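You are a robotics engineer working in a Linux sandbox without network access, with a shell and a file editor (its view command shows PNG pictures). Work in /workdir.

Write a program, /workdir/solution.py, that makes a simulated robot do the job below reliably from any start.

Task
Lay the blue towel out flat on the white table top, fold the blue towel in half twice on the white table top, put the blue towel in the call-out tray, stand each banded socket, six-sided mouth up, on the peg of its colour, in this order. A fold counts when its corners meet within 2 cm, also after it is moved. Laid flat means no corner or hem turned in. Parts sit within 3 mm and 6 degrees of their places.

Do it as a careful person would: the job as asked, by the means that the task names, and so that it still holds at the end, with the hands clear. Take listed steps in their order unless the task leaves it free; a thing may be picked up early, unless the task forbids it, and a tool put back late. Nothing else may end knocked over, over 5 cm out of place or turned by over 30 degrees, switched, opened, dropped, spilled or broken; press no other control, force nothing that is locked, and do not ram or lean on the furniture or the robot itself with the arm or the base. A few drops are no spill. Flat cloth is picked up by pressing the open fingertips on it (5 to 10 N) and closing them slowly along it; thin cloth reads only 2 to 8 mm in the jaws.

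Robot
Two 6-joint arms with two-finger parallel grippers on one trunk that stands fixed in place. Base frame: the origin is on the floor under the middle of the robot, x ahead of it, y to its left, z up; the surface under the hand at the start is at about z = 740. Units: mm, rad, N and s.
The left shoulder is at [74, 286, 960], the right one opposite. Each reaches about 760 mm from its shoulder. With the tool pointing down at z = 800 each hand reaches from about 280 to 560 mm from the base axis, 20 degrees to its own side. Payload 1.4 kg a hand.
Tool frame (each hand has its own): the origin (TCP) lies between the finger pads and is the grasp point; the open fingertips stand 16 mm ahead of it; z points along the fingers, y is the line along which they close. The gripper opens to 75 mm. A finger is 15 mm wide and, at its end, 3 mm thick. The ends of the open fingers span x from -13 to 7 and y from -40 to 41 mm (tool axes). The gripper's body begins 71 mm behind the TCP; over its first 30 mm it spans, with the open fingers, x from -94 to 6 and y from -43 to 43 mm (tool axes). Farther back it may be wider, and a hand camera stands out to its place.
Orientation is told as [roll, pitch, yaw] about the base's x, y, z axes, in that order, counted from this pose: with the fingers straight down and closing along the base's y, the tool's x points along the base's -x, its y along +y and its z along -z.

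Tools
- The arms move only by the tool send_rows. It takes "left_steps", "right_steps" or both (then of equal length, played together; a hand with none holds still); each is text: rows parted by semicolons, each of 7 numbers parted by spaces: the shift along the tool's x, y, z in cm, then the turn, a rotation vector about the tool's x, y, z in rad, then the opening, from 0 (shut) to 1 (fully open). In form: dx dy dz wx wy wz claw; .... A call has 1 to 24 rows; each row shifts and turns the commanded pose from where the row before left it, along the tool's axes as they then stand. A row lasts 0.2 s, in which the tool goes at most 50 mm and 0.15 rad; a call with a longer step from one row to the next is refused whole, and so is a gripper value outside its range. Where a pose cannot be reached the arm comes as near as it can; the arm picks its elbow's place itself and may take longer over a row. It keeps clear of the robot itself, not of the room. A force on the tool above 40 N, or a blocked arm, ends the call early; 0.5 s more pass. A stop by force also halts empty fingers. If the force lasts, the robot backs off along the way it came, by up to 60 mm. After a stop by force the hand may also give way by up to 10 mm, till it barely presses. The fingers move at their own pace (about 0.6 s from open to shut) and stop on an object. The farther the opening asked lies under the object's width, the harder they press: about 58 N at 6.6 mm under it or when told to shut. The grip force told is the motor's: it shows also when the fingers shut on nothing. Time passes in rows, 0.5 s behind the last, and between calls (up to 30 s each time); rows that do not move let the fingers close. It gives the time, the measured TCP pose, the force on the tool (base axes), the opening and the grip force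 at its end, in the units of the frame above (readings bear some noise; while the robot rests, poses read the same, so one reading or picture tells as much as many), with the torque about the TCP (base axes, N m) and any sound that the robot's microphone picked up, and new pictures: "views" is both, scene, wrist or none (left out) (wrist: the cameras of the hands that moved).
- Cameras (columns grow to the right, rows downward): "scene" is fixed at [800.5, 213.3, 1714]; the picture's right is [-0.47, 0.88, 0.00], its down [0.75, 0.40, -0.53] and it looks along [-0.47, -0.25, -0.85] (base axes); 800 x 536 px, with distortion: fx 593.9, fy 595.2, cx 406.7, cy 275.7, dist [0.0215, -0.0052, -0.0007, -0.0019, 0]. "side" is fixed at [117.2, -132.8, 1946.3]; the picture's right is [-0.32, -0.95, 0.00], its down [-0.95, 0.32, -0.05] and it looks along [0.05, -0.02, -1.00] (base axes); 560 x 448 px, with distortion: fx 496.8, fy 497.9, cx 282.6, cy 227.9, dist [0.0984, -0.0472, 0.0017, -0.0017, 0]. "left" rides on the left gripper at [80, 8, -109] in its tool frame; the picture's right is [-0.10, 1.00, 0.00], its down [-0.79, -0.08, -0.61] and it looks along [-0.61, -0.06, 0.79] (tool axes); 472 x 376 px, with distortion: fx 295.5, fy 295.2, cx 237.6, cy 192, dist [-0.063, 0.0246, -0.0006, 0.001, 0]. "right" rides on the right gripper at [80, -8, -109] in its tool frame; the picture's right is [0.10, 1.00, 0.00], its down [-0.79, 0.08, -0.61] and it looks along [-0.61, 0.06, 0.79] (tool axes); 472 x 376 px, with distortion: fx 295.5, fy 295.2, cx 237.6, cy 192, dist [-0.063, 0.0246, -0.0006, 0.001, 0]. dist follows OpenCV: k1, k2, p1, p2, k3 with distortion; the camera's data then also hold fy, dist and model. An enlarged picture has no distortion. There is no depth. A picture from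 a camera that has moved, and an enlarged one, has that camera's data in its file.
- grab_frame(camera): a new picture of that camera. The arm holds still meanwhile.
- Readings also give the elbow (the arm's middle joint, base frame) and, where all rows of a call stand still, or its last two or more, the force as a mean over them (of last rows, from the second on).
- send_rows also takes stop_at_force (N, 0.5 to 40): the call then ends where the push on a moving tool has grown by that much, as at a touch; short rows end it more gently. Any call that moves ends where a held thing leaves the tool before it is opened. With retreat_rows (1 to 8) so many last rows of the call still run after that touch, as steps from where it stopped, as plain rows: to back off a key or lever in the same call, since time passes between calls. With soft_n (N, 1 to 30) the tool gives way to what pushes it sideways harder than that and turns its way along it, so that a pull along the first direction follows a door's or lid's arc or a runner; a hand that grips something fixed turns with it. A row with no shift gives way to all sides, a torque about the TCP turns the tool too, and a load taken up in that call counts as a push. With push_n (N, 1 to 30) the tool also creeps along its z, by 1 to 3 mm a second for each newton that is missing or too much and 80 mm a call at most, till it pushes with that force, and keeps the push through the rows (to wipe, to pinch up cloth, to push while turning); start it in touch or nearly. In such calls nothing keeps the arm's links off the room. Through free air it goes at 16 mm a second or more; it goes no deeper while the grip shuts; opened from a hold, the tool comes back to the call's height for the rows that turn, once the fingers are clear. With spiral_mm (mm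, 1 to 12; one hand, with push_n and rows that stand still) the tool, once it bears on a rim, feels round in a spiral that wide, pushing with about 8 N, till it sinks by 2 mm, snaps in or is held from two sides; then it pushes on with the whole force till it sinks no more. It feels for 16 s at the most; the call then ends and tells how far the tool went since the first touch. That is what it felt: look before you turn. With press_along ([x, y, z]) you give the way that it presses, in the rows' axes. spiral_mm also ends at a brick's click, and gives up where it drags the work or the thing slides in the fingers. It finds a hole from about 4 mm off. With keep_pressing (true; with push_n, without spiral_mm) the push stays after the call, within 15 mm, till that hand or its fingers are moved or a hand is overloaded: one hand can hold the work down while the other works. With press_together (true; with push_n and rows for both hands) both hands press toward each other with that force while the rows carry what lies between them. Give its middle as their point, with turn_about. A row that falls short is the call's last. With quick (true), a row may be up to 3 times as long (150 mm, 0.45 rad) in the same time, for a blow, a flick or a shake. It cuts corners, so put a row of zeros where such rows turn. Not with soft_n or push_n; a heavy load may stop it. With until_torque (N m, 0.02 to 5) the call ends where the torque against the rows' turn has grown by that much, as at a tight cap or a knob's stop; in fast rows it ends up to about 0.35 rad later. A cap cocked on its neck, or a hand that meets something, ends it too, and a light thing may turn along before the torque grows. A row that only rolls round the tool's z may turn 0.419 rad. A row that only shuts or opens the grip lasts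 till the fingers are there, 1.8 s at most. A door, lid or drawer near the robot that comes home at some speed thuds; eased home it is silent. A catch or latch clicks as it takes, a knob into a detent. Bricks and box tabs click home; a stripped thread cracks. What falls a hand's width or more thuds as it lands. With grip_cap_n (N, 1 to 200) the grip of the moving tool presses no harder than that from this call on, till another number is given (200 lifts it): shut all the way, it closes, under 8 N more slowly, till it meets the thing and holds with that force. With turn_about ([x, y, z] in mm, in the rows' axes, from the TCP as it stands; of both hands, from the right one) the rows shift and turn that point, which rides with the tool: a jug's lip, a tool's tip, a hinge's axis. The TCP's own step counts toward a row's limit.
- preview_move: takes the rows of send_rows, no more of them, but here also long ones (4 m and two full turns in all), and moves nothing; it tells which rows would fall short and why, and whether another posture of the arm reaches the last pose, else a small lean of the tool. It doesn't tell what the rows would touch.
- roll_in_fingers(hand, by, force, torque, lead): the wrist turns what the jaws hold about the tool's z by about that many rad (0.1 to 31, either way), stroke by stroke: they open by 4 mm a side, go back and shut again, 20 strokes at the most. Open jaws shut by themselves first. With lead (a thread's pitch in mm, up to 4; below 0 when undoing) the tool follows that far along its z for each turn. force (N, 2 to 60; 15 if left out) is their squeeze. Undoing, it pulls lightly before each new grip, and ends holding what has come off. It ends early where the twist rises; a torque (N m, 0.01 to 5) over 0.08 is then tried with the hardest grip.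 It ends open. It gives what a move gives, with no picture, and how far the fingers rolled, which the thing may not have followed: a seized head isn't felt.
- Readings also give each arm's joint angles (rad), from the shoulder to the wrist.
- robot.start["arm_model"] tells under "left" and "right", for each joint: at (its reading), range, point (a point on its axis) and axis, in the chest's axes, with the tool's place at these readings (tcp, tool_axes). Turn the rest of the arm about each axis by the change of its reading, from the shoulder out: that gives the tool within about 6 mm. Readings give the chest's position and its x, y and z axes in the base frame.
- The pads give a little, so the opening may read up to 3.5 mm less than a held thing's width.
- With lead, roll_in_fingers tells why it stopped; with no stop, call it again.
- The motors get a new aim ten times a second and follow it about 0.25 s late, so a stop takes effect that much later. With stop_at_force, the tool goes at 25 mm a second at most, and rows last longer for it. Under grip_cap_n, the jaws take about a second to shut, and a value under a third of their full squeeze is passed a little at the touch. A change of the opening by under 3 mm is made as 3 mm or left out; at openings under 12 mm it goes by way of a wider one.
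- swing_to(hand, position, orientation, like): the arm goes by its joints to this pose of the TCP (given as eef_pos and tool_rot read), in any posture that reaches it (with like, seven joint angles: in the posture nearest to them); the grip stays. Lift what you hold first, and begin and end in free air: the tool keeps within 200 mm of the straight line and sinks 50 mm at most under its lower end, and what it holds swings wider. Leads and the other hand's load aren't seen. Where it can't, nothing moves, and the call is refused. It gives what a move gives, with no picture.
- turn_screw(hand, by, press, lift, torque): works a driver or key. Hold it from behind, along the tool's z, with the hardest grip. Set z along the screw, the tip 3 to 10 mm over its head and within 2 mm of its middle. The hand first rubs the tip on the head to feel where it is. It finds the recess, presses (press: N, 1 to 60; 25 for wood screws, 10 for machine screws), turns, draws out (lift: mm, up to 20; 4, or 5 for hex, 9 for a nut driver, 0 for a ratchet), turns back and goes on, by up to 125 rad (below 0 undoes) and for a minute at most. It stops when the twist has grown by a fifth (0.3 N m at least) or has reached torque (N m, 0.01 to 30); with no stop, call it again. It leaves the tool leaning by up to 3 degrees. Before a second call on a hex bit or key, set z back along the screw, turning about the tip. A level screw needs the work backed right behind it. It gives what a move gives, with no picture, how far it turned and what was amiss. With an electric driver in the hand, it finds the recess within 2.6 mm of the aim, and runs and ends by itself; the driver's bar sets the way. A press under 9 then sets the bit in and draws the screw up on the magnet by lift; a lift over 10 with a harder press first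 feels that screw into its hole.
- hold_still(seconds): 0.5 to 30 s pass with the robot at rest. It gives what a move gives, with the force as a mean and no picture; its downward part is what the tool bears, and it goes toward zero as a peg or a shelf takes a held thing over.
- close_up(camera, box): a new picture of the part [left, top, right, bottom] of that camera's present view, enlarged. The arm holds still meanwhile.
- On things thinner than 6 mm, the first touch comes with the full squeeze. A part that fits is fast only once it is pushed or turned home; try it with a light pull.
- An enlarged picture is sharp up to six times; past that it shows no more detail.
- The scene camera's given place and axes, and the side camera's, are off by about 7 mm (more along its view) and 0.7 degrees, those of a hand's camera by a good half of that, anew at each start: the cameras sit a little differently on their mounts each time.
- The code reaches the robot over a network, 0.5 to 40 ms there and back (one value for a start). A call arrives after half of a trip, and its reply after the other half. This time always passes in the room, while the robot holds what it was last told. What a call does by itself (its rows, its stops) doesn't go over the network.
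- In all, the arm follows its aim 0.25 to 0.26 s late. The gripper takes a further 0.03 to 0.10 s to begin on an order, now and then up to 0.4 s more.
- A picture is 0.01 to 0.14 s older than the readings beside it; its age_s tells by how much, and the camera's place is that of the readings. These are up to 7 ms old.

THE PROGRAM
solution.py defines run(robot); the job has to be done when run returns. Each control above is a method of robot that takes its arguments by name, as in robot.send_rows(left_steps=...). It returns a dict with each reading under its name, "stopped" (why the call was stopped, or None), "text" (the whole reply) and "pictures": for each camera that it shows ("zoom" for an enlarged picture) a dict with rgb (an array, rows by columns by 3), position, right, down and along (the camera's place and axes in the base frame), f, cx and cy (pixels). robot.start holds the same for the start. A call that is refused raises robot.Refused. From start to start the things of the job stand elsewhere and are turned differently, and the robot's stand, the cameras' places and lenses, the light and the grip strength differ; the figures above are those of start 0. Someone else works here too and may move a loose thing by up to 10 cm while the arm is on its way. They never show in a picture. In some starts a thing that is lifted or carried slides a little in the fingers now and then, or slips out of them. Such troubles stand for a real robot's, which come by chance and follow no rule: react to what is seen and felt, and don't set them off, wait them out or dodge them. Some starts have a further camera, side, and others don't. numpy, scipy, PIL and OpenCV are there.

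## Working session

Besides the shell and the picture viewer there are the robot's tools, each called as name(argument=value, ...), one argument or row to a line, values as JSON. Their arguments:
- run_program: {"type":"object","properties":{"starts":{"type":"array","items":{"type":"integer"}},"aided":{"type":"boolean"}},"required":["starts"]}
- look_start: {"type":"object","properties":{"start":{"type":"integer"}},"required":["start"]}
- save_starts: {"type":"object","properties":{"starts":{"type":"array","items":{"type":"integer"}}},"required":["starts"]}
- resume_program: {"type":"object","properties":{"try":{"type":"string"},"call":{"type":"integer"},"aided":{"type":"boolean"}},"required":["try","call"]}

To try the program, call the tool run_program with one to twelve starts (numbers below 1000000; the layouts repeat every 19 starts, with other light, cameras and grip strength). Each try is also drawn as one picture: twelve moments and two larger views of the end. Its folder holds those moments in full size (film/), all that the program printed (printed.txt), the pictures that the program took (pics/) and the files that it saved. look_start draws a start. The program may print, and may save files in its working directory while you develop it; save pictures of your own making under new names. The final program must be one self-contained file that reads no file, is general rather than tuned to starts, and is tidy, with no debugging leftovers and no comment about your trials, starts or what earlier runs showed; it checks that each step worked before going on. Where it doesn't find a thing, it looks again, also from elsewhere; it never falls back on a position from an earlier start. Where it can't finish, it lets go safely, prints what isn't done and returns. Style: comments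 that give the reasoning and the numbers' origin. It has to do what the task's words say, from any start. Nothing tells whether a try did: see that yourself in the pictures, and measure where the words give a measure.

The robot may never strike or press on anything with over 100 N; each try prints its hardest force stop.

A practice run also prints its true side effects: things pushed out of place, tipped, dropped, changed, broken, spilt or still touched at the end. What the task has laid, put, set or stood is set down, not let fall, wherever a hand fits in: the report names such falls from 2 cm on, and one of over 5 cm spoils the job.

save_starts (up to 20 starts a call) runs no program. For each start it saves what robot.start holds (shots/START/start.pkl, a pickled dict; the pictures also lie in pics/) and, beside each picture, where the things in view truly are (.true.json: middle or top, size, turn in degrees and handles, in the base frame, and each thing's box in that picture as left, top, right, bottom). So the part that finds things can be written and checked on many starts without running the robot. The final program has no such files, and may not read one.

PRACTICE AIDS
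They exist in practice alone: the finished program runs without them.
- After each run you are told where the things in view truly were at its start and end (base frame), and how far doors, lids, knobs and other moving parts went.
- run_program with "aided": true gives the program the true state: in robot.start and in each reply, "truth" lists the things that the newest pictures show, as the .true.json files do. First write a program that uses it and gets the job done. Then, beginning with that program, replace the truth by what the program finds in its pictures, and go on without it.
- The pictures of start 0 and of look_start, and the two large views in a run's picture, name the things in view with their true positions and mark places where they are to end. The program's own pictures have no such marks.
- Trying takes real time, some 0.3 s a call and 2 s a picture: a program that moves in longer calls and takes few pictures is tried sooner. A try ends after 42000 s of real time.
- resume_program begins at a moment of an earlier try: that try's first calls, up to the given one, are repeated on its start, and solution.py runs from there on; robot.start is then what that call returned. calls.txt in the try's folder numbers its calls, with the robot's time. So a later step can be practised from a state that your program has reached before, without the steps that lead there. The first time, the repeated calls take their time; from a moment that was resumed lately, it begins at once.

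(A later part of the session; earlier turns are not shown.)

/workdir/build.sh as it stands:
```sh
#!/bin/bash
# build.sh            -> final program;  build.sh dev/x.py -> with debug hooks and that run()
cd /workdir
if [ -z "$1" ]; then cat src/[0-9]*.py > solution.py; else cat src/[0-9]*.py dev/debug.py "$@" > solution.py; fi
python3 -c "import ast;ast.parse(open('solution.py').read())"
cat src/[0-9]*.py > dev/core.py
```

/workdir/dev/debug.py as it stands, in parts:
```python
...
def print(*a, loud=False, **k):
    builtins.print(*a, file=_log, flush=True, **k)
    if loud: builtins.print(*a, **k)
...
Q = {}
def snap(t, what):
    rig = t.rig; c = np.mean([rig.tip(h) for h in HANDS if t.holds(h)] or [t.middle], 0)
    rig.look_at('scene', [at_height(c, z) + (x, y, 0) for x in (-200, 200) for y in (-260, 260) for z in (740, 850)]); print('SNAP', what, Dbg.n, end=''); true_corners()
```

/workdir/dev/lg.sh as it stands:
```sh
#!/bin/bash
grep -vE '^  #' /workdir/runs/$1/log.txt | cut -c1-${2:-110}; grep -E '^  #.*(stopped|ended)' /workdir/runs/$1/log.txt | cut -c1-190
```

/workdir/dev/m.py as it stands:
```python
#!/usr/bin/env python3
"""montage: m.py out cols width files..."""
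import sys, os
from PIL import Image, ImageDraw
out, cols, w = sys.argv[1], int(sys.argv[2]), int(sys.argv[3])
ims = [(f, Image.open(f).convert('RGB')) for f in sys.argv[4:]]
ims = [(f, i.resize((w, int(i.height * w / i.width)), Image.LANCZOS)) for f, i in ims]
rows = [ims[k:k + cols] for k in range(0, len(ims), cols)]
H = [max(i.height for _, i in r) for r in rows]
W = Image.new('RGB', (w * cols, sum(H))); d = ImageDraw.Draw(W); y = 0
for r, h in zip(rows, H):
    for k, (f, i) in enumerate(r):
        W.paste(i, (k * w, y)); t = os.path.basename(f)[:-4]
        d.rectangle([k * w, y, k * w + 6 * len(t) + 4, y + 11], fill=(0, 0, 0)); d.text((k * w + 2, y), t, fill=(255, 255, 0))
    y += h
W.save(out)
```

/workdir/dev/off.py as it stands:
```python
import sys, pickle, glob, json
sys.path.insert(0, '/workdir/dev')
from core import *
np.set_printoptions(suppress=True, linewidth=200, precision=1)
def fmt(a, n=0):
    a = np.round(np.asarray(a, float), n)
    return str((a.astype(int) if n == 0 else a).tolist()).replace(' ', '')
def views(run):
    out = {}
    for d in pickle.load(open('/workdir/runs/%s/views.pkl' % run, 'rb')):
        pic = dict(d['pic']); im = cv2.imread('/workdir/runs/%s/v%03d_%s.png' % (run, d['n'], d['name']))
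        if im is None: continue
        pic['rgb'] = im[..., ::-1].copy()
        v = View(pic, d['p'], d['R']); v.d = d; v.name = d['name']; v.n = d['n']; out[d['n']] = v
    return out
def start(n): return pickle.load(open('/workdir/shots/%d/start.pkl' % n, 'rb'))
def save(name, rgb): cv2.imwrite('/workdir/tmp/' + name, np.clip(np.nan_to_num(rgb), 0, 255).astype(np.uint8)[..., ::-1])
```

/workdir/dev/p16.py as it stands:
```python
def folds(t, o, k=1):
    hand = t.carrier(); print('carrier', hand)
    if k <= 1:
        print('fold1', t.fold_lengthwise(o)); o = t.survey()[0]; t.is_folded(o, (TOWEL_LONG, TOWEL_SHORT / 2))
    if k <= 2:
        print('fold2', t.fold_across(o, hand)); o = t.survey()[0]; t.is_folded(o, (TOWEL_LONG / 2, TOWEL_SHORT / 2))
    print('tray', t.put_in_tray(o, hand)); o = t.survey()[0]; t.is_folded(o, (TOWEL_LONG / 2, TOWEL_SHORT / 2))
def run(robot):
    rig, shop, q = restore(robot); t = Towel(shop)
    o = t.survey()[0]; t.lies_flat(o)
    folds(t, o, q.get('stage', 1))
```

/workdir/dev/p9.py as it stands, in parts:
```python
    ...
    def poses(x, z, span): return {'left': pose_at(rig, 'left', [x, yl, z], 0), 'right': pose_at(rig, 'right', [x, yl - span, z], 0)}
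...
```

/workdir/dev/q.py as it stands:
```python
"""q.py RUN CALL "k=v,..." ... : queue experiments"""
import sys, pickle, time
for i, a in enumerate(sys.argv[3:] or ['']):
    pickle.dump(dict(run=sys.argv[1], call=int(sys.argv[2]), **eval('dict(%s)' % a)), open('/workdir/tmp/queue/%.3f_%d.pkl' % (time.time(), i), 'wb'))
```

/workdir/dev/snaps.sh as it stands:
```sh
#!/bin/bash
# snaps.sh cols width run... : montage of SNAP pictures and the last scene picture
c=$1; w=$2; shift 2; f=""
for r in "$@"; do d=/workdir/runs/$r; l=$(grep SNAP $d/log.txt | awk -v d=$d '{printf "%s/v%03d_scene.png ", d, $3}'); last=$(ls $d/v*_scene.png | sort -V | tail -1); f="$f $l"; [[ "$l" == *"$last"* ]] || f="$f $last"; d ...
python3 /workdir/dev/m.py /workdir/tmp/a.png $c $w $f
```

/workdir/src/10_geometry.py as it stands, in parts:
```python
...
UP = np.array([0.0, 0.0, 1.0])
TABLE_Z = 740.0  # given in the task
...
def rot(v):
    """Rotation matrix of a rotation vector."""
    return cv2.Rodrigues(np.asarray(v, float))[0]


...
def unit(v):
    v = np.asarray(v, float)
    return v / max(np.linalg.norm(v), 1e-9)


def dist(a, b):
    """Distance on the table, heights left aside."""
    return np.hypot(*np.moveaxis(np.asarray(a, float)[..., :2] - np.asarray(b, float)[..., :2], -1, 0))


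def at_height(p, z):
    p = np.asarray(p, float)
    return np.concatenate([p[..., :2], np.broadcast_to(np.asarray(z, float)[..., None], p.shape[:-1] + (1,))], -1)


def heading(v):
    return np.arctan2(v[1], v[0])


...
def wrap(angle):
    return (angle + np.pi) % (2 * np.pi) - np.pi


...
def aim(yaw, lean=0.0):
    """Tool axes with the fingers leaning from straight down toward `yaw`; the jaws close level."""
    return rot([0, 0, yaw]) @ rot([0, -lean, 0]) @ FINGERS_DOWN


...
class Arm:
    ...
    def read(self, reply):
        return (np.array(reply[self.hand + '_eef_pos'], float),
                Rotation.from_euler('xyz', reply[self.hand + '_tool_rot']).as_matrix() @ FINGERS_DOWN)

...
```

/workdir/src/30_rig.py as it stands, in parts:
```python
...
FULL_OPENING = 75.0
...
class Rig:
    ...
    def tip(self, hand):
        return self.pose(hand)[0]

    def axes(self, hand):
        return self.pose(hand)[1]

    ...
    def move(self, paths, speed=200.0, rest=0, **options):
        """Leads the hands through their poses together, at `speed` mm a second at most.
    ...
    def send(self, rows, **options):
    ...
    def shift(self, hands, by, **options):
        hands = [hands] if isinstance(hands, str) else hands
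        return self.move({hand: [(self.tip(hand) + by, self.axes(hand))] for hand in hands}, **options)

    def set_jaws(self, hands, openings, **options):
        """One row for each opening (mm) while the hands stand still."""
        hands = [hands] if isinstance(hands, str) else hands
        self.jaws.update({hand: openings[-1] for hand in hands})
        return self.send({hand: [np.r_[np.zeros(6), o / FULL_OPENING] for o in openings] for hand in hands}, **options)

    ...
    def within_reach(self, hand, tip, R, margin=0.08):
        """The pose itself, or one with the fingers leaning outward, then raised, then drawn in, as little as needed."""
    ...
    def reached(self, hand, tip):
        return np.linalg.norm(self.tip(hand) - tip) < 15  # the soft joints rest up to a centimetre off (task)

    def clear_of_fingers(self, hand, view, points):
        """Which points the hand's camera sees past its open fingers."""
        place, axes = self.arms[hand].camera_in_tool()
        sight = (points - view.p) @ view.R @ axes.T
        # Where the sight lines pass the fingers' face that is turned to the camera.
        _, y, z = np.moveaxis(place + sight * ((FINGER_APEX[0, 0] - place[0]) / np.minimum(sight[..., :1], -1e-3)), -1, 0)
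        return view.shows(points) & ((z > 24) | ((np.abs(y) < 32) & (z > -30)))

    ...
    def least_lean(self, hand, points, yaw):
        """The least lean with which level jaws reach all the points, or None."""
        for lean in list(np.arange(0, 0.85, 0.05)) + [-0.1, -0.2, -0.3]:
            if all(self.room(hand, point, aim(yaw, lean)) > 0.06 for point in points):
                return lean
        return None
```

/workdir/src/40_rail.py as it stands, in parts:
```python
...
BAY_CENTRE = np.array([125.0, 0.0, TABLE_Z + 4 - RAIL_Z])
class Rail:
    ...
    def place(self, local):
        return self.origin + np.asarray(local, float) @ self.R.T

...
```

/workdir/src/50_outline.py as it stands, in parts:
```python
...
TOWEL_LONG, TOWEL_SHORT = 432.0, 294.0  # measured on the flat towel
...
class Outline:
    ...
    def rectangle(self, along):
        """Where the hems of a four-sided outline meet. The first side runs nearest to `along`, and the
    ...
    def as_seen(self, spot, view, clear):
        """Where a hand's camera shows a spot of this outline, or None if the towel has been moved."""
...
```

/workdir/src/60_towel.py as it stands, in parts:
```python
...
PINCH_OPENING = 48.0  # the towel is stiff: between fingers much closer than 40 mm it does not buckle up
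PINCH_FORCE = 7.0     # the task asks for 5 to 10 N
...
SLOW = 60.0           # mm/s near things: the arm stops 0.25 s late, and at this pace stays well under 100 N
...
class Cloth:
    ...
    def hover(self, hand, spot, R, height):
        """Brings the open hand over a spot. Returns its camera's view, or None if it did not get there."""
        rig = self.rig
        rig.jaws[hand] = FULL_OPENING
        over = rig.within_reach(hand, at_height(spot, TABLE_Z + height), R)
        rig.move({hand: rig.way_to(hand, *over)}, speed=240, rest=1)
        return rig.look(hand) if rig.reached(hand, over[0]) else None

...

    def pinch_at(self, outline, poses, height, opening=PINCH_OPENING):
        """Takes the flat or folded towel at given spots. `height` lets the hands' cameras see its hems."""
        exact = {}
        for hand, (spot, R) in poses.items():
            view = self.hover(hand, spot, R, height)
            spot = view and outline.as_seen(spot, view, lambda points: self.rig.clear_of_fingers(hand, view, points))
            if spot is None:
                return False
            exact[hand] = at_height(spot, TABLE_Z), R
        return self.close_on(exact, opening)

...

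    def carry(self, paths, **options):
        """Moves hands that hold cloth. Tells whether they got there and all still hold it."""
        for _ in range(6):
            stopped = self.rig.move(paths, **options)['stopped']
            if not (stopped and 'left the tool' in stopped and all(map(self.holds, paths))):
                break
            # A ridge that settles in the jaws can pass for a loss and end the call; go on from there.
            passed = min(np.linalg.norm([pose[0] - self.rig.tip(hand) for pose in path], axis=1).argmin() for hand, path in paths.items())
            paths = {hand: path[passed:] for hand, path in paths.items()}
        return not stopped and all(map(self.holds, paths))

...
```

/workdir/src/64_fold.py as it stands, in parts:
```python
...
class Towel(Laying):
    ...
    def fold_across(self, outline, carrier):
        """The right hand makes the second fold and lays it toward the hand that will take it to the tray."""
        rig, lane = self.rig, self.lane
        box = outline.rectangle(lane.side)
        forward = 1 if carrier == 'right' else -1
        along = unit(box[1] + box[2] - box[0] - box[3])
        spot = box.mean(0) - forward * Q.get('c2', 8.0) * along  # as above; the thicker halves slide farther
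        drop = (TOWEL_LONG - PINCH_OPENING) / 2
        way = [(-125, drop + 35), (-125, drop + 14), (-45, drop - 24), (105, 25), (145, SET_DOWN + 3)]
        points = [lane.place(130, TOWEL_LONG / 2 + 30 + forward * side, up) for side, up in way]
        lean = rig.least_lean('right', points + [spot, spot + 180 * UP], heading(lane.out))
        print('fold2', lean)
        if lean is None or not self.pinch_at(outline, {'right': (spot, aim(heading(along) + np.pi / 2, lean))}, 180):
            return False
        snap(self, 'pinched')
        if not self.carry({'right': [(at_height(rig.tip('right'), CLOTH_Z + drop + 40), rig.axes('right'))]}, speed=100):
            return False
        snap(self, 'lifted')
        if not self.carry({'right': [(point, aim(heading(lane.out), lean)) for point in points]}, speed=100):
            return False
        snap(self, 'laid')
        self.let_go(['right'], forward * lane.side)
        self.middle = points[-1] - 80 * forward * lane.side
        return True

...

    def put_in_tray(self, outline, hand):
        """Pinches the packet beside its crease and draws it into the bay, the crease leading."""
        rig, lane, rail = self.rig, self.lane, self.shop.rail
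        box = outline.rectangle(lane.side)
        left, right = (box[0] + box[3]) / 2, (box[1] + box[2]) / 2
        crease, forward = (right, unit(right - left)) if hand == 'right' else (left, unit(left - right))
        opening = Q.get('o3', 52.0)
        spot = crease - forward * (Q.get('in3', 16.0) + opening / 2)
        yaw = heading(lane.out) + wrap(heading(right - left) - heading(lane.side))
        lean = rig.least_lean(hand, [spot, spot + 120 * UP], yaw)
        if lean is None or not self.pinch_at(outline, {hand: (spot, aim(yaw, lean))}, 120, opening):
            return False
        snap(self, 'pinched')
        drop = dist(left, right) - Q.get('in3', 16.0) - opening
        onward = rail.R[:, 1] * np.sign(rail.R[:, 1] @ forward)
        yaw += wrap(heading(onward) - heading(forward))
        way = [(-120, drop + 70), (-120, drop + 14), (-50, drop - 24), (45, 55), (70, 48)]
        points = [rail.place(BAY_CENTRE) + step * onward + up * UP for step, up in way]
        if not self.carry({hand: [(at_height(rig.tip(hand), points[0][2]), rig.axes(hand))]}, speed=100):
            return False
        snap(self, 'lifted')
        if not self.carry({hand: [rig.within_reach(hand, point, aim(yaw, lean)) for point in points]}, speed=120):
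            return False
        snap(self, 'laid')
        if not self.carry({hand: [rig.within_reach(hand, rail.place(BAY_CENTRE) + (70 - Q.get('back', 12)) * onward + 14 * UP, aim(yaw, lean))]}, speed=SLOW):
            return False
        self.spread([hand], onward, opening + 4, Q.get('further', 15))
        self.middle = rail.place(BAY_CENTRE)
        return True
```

View /workdir/tmp/a.png

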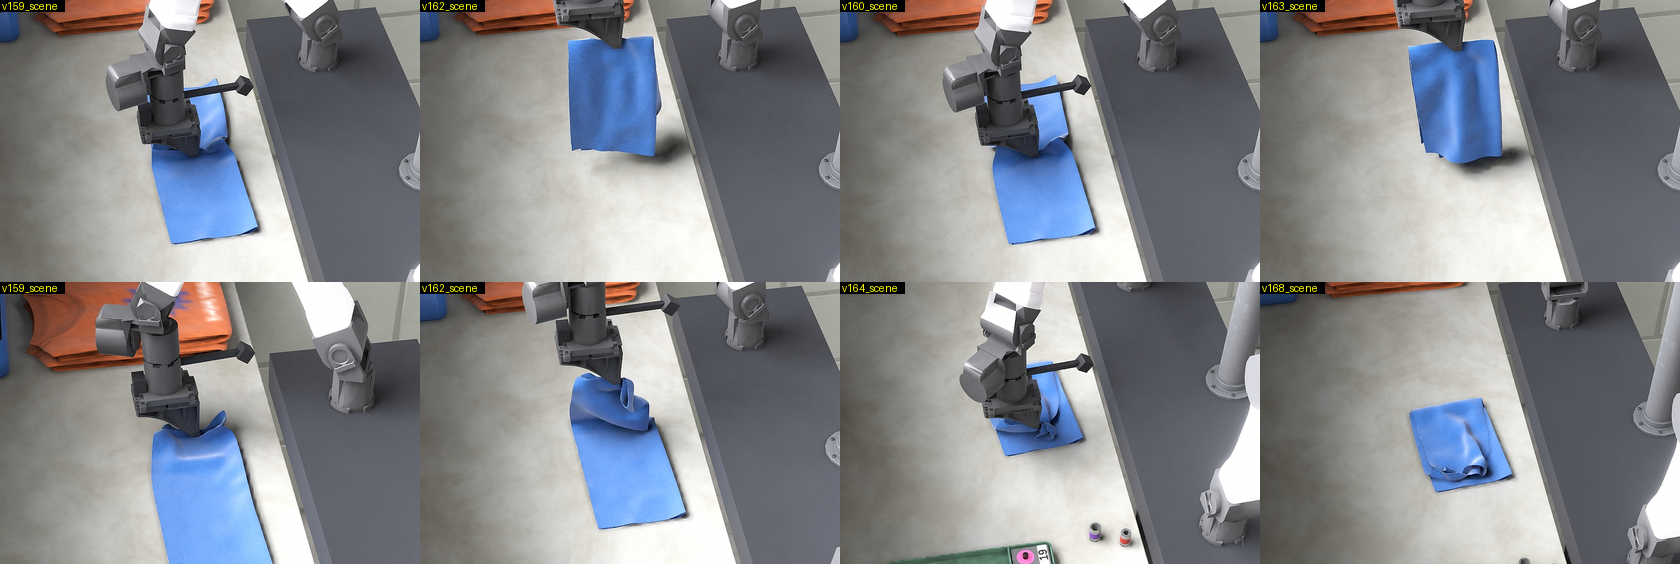

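```bash
cd /workdir
python3 - <<'E'
import re
p='src/60_towel.py'; s=open(p).read()
a=s.index("    def pinch_at("); b=s.index("    def carry(")
s=s[:a]+'''    def pinch_at(self, outline, poses, height, *how):
        """Takes the flat or folded towel at given spots. `height` lets the hands' cameras see its hems."""
        exact = {}
        for hand, (spot, R) in poses.items():
            view = self.hover(hand, spot, R, height)
            spot = view and outline.as_seen(spot, view, lambda points: self.rig.clear_of_fingers(hand, view, points))
            if spot is None:
                return False
            exact[hand] = at_height(spot, TABLE_Z), R
        return self.close_on(exact, *how)

    def pressing(self, hands, force):
        down = unit(sum(self.rig.axes(hand).T @ -UP for hand in hands))
        return dict(push_n=force, press_along=down.tolist())

    def slide_jaws(self, hands, opening, along, force):
        """Opens or shuts fingertips that press on the cloth, 6 mm a row. With `along`, the hands
        move that way by half of the change, so that one finger stays where it is."""
        rig = self.rig
        rig.jaws.update({hand: opening for hand in hands})
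        for _ in range(5):  # a ridge that buckles between the fingers can pass for a loss and end the call
            now = max(rig.opening(hand) for hand in hands)
            openings = np.linspace(now, opening, int(abs(opening - now) / 6) + 2)
            steps = [(abs(b - a) / 2, b) for a, b in zip(openings, openings[1:])] + [(0, opening)] * 2
            rows = {hand: [np.r_[rig.axes(hand).T @ along * step / 10, 0, 0, 0, gap / FULL_OPENING] for step, gap in steps] for hand in hands}
            if 'left the tool' not in (rig.send(rows, **self.pressing(hands, force))['stopped'] or ''):
                break

    def close_on(self, poses, opening=PINCH_OPENING, force=PINCH_FORCE, along=np.zeros(3), thick=2.0):
        rig, hands = self.rig, list(poses)
        rig.jaws.update({hand: opening for hand in hands})
        for height, speed in ((45, 150), (thick + 12, SLOW), (thick + 5, SLOW)):  # each step makes good what the last one fell short of
            goals = {hand: [(spot + height * UP, R)] for hand, (spot, R) in poses.items()}
            if rig.move(goals, speed=speed)['stopped'] or not all(rig.reached(hand, goals[hand][0][0]) for hand in hands):
                return False
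        for hand in hands:
            rig.set_jaws(hand, [opening] * 8, **self.pressing([hand], force))
        self.slide_jaws(hands, 0, along, force)
        return self.carry({hand: [(at_height(rig.tip(hand), spot[2] + 22 + thick), R)] for hand, (spot, R) in poses.items()}, speed=100)

'''+s[b:]
open(p,'w').write(s)
p='src/64_fold.py'; s=open(p).read()
s=s.replace('''        spot = box.mean(0) - forward * Q.get('c2', 8.0) * along  # as above; the thicker halves slide farther
        drop = (TOWEL_LONG - PINCH_OPENING) / 2
''','''        spot = box.mean(0) - forward * Q.get('c2', 4.0) * along + Q.get('a2', 0) * lane.out  # as above; the thicker halves slide farther
        opening = Q.get('o2', 68.0)
        drop = (TOWEL_LONG - opening) / 2 + 5
''').replace("aim(heading(along) + np.pi / 2, lean))}, 180):","aim(heading(along) + np.pi / 2, lean))}, 180, opening, Q.get('f2', 14.0)):")
a=s.index("    def put_in_tray(")
s=s[:a]+'''    def put_in_tray(self, outline, hand):
        """Takes the packet by its spine and draws it into the bay, the spine leading.

        Friction alone would not bring up four layers. So one finger rests on them, while the other
        sweeps the spine toward it from the bare table.
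        """
        rig, lane, rail = self.rig, self.lane, self.shop.rail
        box = outline.rectangle(lane.side)
        left, right = (box[0] + box[3]) / 2, (box[1] + box[2]) / 2
        spine, forward = (right, unit(right - left)) if hand == 'right' else (left, unit(left - right))
        opening, deep = Q.get('o3', 66.0), Q.get('deep', 50.0)
        spot = spine - forward * (deep - opening / 2)
        yaw = heading(lane.out) + wrap(heading(right - left) - heading(lane.side))
        lean = rig.least_lean(hand, [spot, spot + 120 * UP], yaw)
        if lean is None or not self.pinch_at(outline, {hand: (spot, rot(np.cross(UP, forward) * Q.get('tilt', 0.1)) @ aim(yaw, lean))},
                                             120, opening, Q.get('f3', 8.0), -forward, 8.0):
            return False
        snap(self, 'pinched')
        drop = dist(left, right) - deep + 5
        onward = rail.R[:, 1] * np.sign(rail.R[:, 1] @ forward)
        R = rot(np.cross(onward, UP) * -Q.get('trail', 0.5)) @ aim(yaw + wrap(heading(onward) - heading(forward)), lean)
        way = [(-120, drop + 70), (-120, drop + 14), (-50, drop - 24), (45, 55), (85, 14)]
        points = [rail.place(BAY_CENTRE) + step * onward + up * UP for step, up in way]
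        if not self.carry({hand: [(at_height(rig.tip(hand) - 40 * forward, points[0][2]), rig.axes(hand))]}, speed=100):
            return False
        snap(self, 'lifted')
        if not self.carry({hand: [rig.within_reach(hand, point, R) for point in points]}, speed=120):
            return False
        snap(self, 'laid')
        rig.jaws[hand] = 30.0
        rig.shift(hand, 12 * onward + 7 * UP, speed=SLOW, rest=2)
        rig.shift(hand, 25 * onward + 50 * UP, speed=SLOW)
        self.middle = rail.place(BAY_CENTRE)
        return True
'''
open(p,'w').write(s)
E
python3 - <<'E'
import sys; sys.path.insert(0,'/workdir/dev')
from off import *
onward=np.array([0,1.,0]); print('fingers', (rot(np.cross(onward,UP)*-0.5)@aim(0))[:,2])
R=rot(np.cross(UP,onward)*0.1)@aim(0); print('y axis',R[:,1])
E
./build.sh dev/p16.py; sed -n 166,170p runs/020_start11/calls.txt; python3 dev/q.py 021_start11 149 "stage=2"
```

```text
fingers [ 0.  -0.5 -0.9]
y axis [ 0.   1.  -0.1]
166 317.4 s send_rows
167 321.5 s send_rows
168 321.5 s close_up
169 321.6 s close_up
```

```bash
cd /workdir && python3 dev/q.py 020_start11 167 "stage=3"
```

```text
(no output)
```

resume_program(
  try="021_start11",
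  call=149,
  aided=true,
)

```text
start 11: the program ran to its end; ended at 344 s after 40 calls; force stops 0; side effects: none; picture: runs/026_start11/film.png
truly, at the start (base frame, mm): blue towel middle [380.0, 81.0, 762.0], its own corners [[442.0, 212.0, 750.0], [391.0, 98.0, 741.0], [326.0, -54.0, 742.0], [319.0, 144.0, 741.0]], 26% lying open; white table top top [500.0, -170.0, 740.0], turned 90.0 degrees; call-out tray top [479.0, 380.0, 744.0], turned -90.0 degrees; red banded socket middle [186.0, 226.0, 755.0], turned 98.0 degrees; blue banded socket middle [188.0, 301.0, 755.0], turned -37.0 degrees; green banded socket middle [267.0, 415.0, 755.0], turned -116.0 degrees; yellow banded socket middle [253.0, 507.0, 755.0], turned -16.0 degrees; purple banded socket middle [233.0, 207.0, 755.0], turned -58.0 degrees; orange banded socket middle [184.0, 567.0, 755.0], turned -99.0 degrees; white banded socket middle [208.0, 497.0, 755.0], turned -42.0 degrees; black banded socket middle [271.0, 333.0, 755.0], turned -57.0 degrees; pink banded socket middle [261.0, 458.0, 755.0], turned -102.0 degrees; call-out tray middle [445.0, 380.0, 754.0], turned -90.0 degrees
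truly, at the end (base frame, mm): blue towel middle [457.0, 363.0, 758.0], its own corners [[544.0, 286.0, 745.0], [435.0, 322.0, 745.0], [443.0, 212.0, 766.0], [545.0, 302.0, 747.0]], 29% lying open; white table top top [500.0, -170.0, 740.0], turned 90.0 degrees; call-out tray top [479.0, 380.0, 744.0], turned -90.0 degrees; red banded socket middle [186.0, 226.0, 755.0], turned 98.0 degrees; blue banded socket middle [188.0, 301.0, 755.0], turned -37.0 degrees; green banded socket middle [267.0, 415.0, 755.0], turned -116.0 degrees; yellow banded socket middle [253.0, 507.0, 755.0], turned -16.0 degrees; purple banded socket middle [233.0, 207.0, 755.0], turned -58.0 degrees; orange banded socket middle [184.0, 567.0, 755.0], turned -99.0 degrees; white banded socket middle [208.0, 497.0, 755.0], turned -42.0 degrees; black banded socket middle [271.0, 333.0, 755.0], turned -57.0 degrees; pink banded socket middle [261.0, 458.0, 755.0], turned -102.0 degrees; guide plate middle [276.0, 725.0, 748.0], turned -90.0 degrees; folded orange t-shirt middle [371.0, -739.0, 769.0], turned -89.0 degrees; folded orange t-shirt middle [388.0, -734.0, 749.0], turned -91.0 degrees
EXP {'run': '021_start11', 'call': 149, 'stage': 2}
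```

resume_program(
  try="020_start11",
  call=167,
  aided=true,
)

```text
start 11: the program ran to its end; ended at 354 s after 21 calls; force stops 0; side effects: none; picture: runs/027_start11/film.png
truly, at the start (base frame, mm): blue towel middle [380.0, 81.0, 762.0], its own corners [[442.0, 212.0, 750.0], [391.0, 98.0, 741.0], [326.0, -54.0, 742.0], [319.0, 144.0, 741.0]], 26% lying open; white table top top [500.0, -170.0, 740.0], turned 90.0 degrees; call-out tray top [479.0, 380.0, 744.0], turned -90.0 degrees; red banded socket middle [186.0, 226.0, 755.0], turned 98.0 degrees; blue banded socket middle [188.0, 301.0, 755.0], turned -37.0 degrees; green banded socket middle [267.0, 415.0, 755.0], turned -116.0 degrees; yellow banded socket middle [253.0, 507.0, 755.0], turned -16.0 degrees; purple banded socket middle [233.0, 207.0, 755.0], turned -58.0 degrees; orange banded socket middle [184.0, 567.0, 755.0], turned -99.0 degrees; white banded socket middle [208.0, 497.0, 755.0], turned -42.0 degrees; black banded socket middle [271.0, 333.0, 755.0], turned -57.0 degrees; pink banded socket middle [261.0, 458.0, 755.0], turned -102.0 degrees; call-out tray middle [445.0, 380.0, 754.0], turned -90.0 degrees
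truly, at the end (base frame, mm): blue towel middle [483.0, 388.0, 748.0], its own corners [[548.0, 301.0, 745.0], [545.0, 289.0, 745.0], [568.0, 284.0, 745.0], [559.0, 285.0, 747.0]], 27% lying open; white table top top [500.0, -170.0, 740.0], turned 90.0 degrees; call-out tray top [479.0, 380.0, 744.0], turned -90.0 degrees; red banded socket middle [186.0, 226.0, 755.0], turned 98.0 degrees; blue banded socket middle [188.0, 301.0, 755.0], turned -37.0 degrees; green banded socket middle [267.0, 415.0, 755.0], turned -116.0 degrees; yellow banded socket middle [253.0, 507.0, 755.0], turned -16.0 degrees; purple banded socket middle [233.0, 207.0, 755.0], turned -58.0 degrees; orange banded socket middle [184.0, 567.0, 755.0], turned -99.0 degrees; white banded socket middle [208.0, 497.0, 755.0], turned -42.0 degrees; black banded socket middle [271.0, 333.0, 755.0], turned -57.0 degrees; pink banded socket middle [261.0, 458.0, 755.0], turned -102.0 degrees; guide plate middle [276.0, 725.0, 748.0], turned -90.0 degrees; folded orange t-shirt middle [371.0, -739.0, 769.0], turned -89.0 degrees; folded orange t-shirt middle [388.0, -734.0, 749.0], turned -91.0 degrees
EXP {'run': '020_start11', 'call': 167, 'stage': 3}
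```

```bash
cd /workdir; for r in 026 027; do dev/lg.sh ${r}_start11 150; done; dev/snaps.sh 4 420 026_start11 027_start11
```

```text
EXP {'run': '021_start11', 'call': 149, 'stage': 2}
survey at 151 2
     towel [[361,5,743],[356,5,741],[364,-433,741],[372,-426,741]] 0.52 top 758.0 apart ['11', '438']
flat? short by [-3,148,-3,146] area 0.510 blunt [2,2,5,4]
carrier left
fold2 0.0
as_seen [-8.722,-3.346,0.006,-0.011] 84 0.98
SNAP pinched 160     towel [[360,-18,743],[356,-18,741],[360,-408,741],[368,-401,741]] 0.45 top 785.0 apart ['11', '390']
SNAP lifted 162     towel [[368,-207,778],[267,-176,741],[299,-283,741],[365,-212,798]] 0.12 top 996.0 apart ['108', '119']
SNAP laid 165     towel [[411,-291,741],[278,-244,741],[304,-372,741],[411,-279,743]] 0.3 top 792.0 apart ['131', '142']
fold2 True
survey at 170 2
     towel [[411,-291,741],[278,-243,741],[303,-371,741],[412,-280,743]] 0.31 top 791.0 apart ['131', '142']
folded? over [9,-25,32,0] blunt [12,23,14,4] area 1.222
as_seen [8.189,-4.35,-0.017,-0.015] 85 0.65
SNAP pinched 179     towel [[410,-300,741],[276,-242,741],[309,-376,741],[410,-288,743]] 0.27 top 793.0 apart ['126', '147']
SNAP lifted 181     towel [[404,-173,829],[257,-149,753],[295,-231,756],[408,-188,860]] 0.13 top 1033.0 apart ['90', '189']
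SNAP laid 184     towel [[544,288,745],[436,323,745],[444,213,766],[546,304,747]] 0.28 top 794.0 apart ['112', '137']
tray True
survey at 189 2
     towel [[545,287,745],[436,323,745],[443,213,766],[546,303,747]] 0.29 top 793.0 apart ['112', '137']
folded? over [33,-29,22,-3] blunt [21,20,22,5] area 1.120
EXP {'run': '020_start11', 'call': 167, 'stage': 3}
survey at 169 2
     towel [[396,-239,741],[390,-252,741],[413,-261,741],[403,-264,742]] 0.27 top 767.0 apart ['14', '28']
flat? short by [208,147,211,146] area 0.259 blunt [4,7,3,4]
carrier left
as_seen [5.895,-3.982,-0.019,0.012] 82 0.91
SNAP pinched 178     towel [[399,-245,741],[393,-258,741],[414,-267,741],[405,-269,742]] 0.23 top 800.0 apart ['14', '26']
SNAP lifted 180     towel [[408,-99,823],[404,-112,817],[424,-123,819],[417,-124,827]] 0.07 top 1036.0 apart ['15', '29']
SNAP laid 183     towel [[549,302,745],[546,291,745],[569,285,745],[560,286,747]] 0.25 top 798.0 apart ['11', '26']
tray True
survey at 188 2
     towel [[549,302,745],[546,290,745],[569,285,745],[560,286,747]] 0.27 top 765.0 apart ['12', '26']
folded? over [10,17,10,5] blunt [6,19,3,2] area 1.119
```

View /workdir/tmp/a.png

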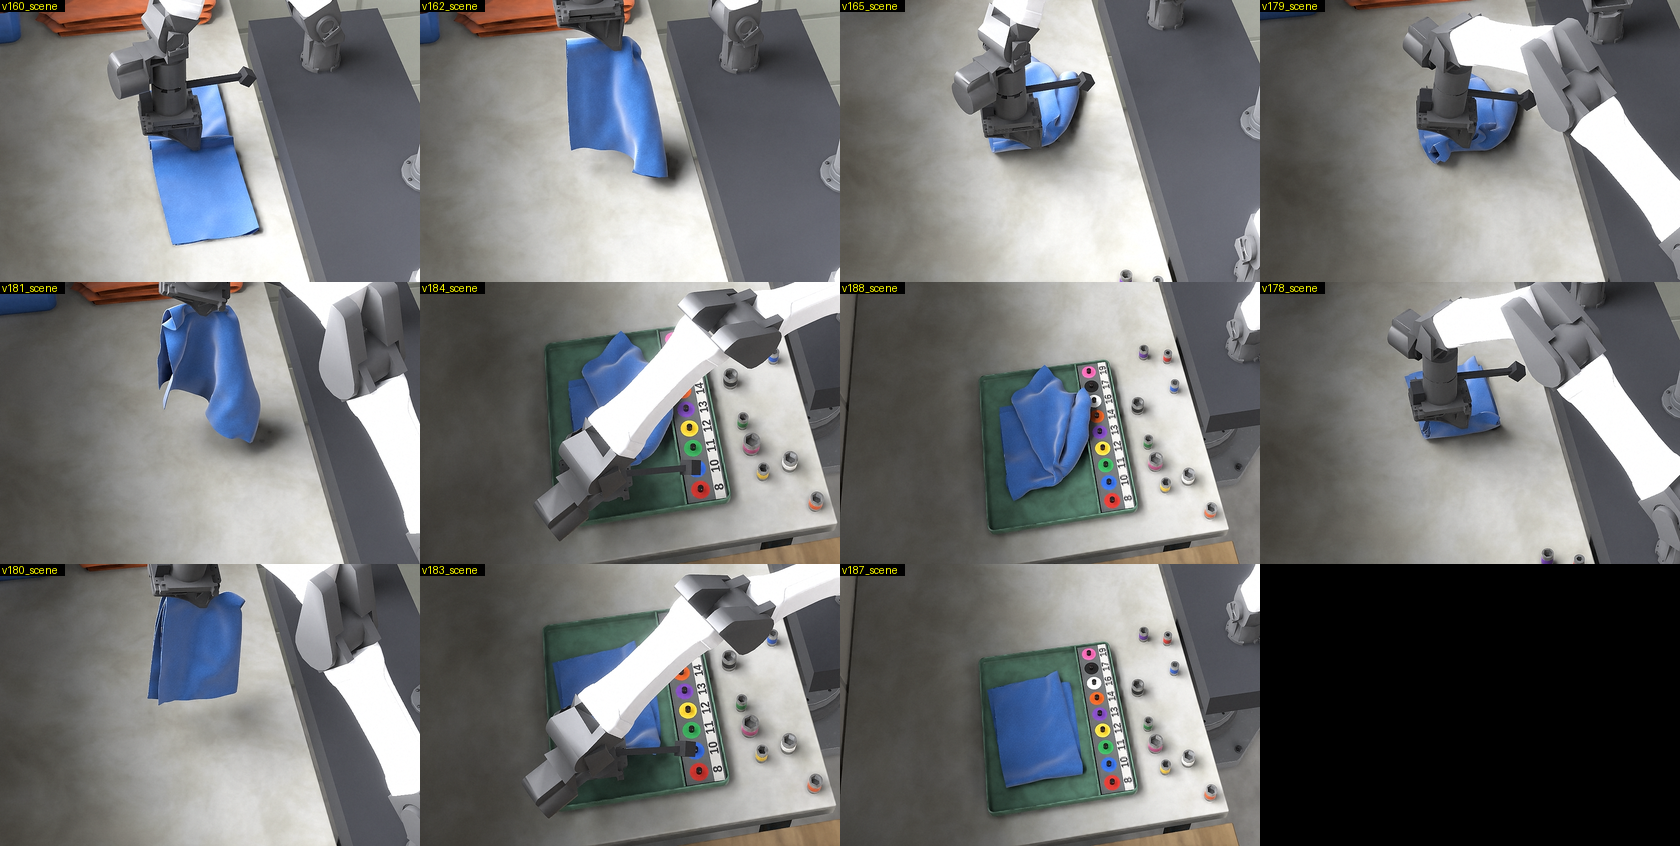

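```bash
cd /workdir
grep -E '#15[5-9]|#16[0-1]' runs/026_start11/log.txt; grep -E '#17[4-9]' runs/027_start11/log.txt; for r in 023 025; do grep -E '#15[7-9]|#16[0-2]' runs/${r}_start11/log.txt; done; python3 dev/m.py tmp/a.png 3 560 runs/023_start11/v160_right.png runs/025_start11/v161_right.png runs/024_start11/v160_right.png runs/026_start11/v162_scene.png runs/023_start11/v162_scene.png runs/025_start11/v163_scene.png
```

```text
  #155 t285 r3 r [284,-218,755] F[0,0,1] o67.8 g0 
  #156 t286 r1 r [284,-219,747] F[0,-1,2] o67.8 g0 
  #157 t288 r8 r [283,-219,737] F[-1,-2,17] o67.8 g0 
  #158 t293 r14 r [280,-218,737] F[2,0,17] o11.0 g50 
  #159 t294 r2 r [283,-219,758] F[0,0,-3] o10.8 g48 
  #161 t297 r11 r [282,-220,968] F[-1,-1,-2] o10.8 g48 
  #174 t330 r1 l [328,-67,752] F[-5,5,1] o66.0 g0 
  #175 t332 r8 l [328,-67,741] F[2,-2,9] o65.8 g0 
  #176 t335 r13 l [326,-96,741] F[-2,5,10] o5.3 g11 
  #177 t336 r2 l [331,-98,762] F[2,-3,-1] o4.6 g7 
  #179 t339 r12 l [332,-137,992] F[-5,6,-4] o4.6 g7 
  #157 t288 r8 r [284,-214,738] F[2,1,13] o71.7 g0 
  #158 t291 r11 r [281,-215,738] F[0,0,13] o3.3 g51 
  #161 t294 r12 r [282,-214,969] F[4,1,1] o3.3 g51 
  #157 t288 r8 r [283,-214,737] F[1,-2,23] o55.9 g0 
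  #158 t290 r11 r [282,-214,738] F[0,0,6] o35.9 g1 stopped in row 3 (right hand): the held thing left the tool; the commanded pose is now the measured one
  #159 t298 r8 r [280,-214,736] F[2,-2,24] o6.6 g7 
  #162 t301 r12 r [279,-214,964] F[-1,0,-2] o2.6 g54 
```

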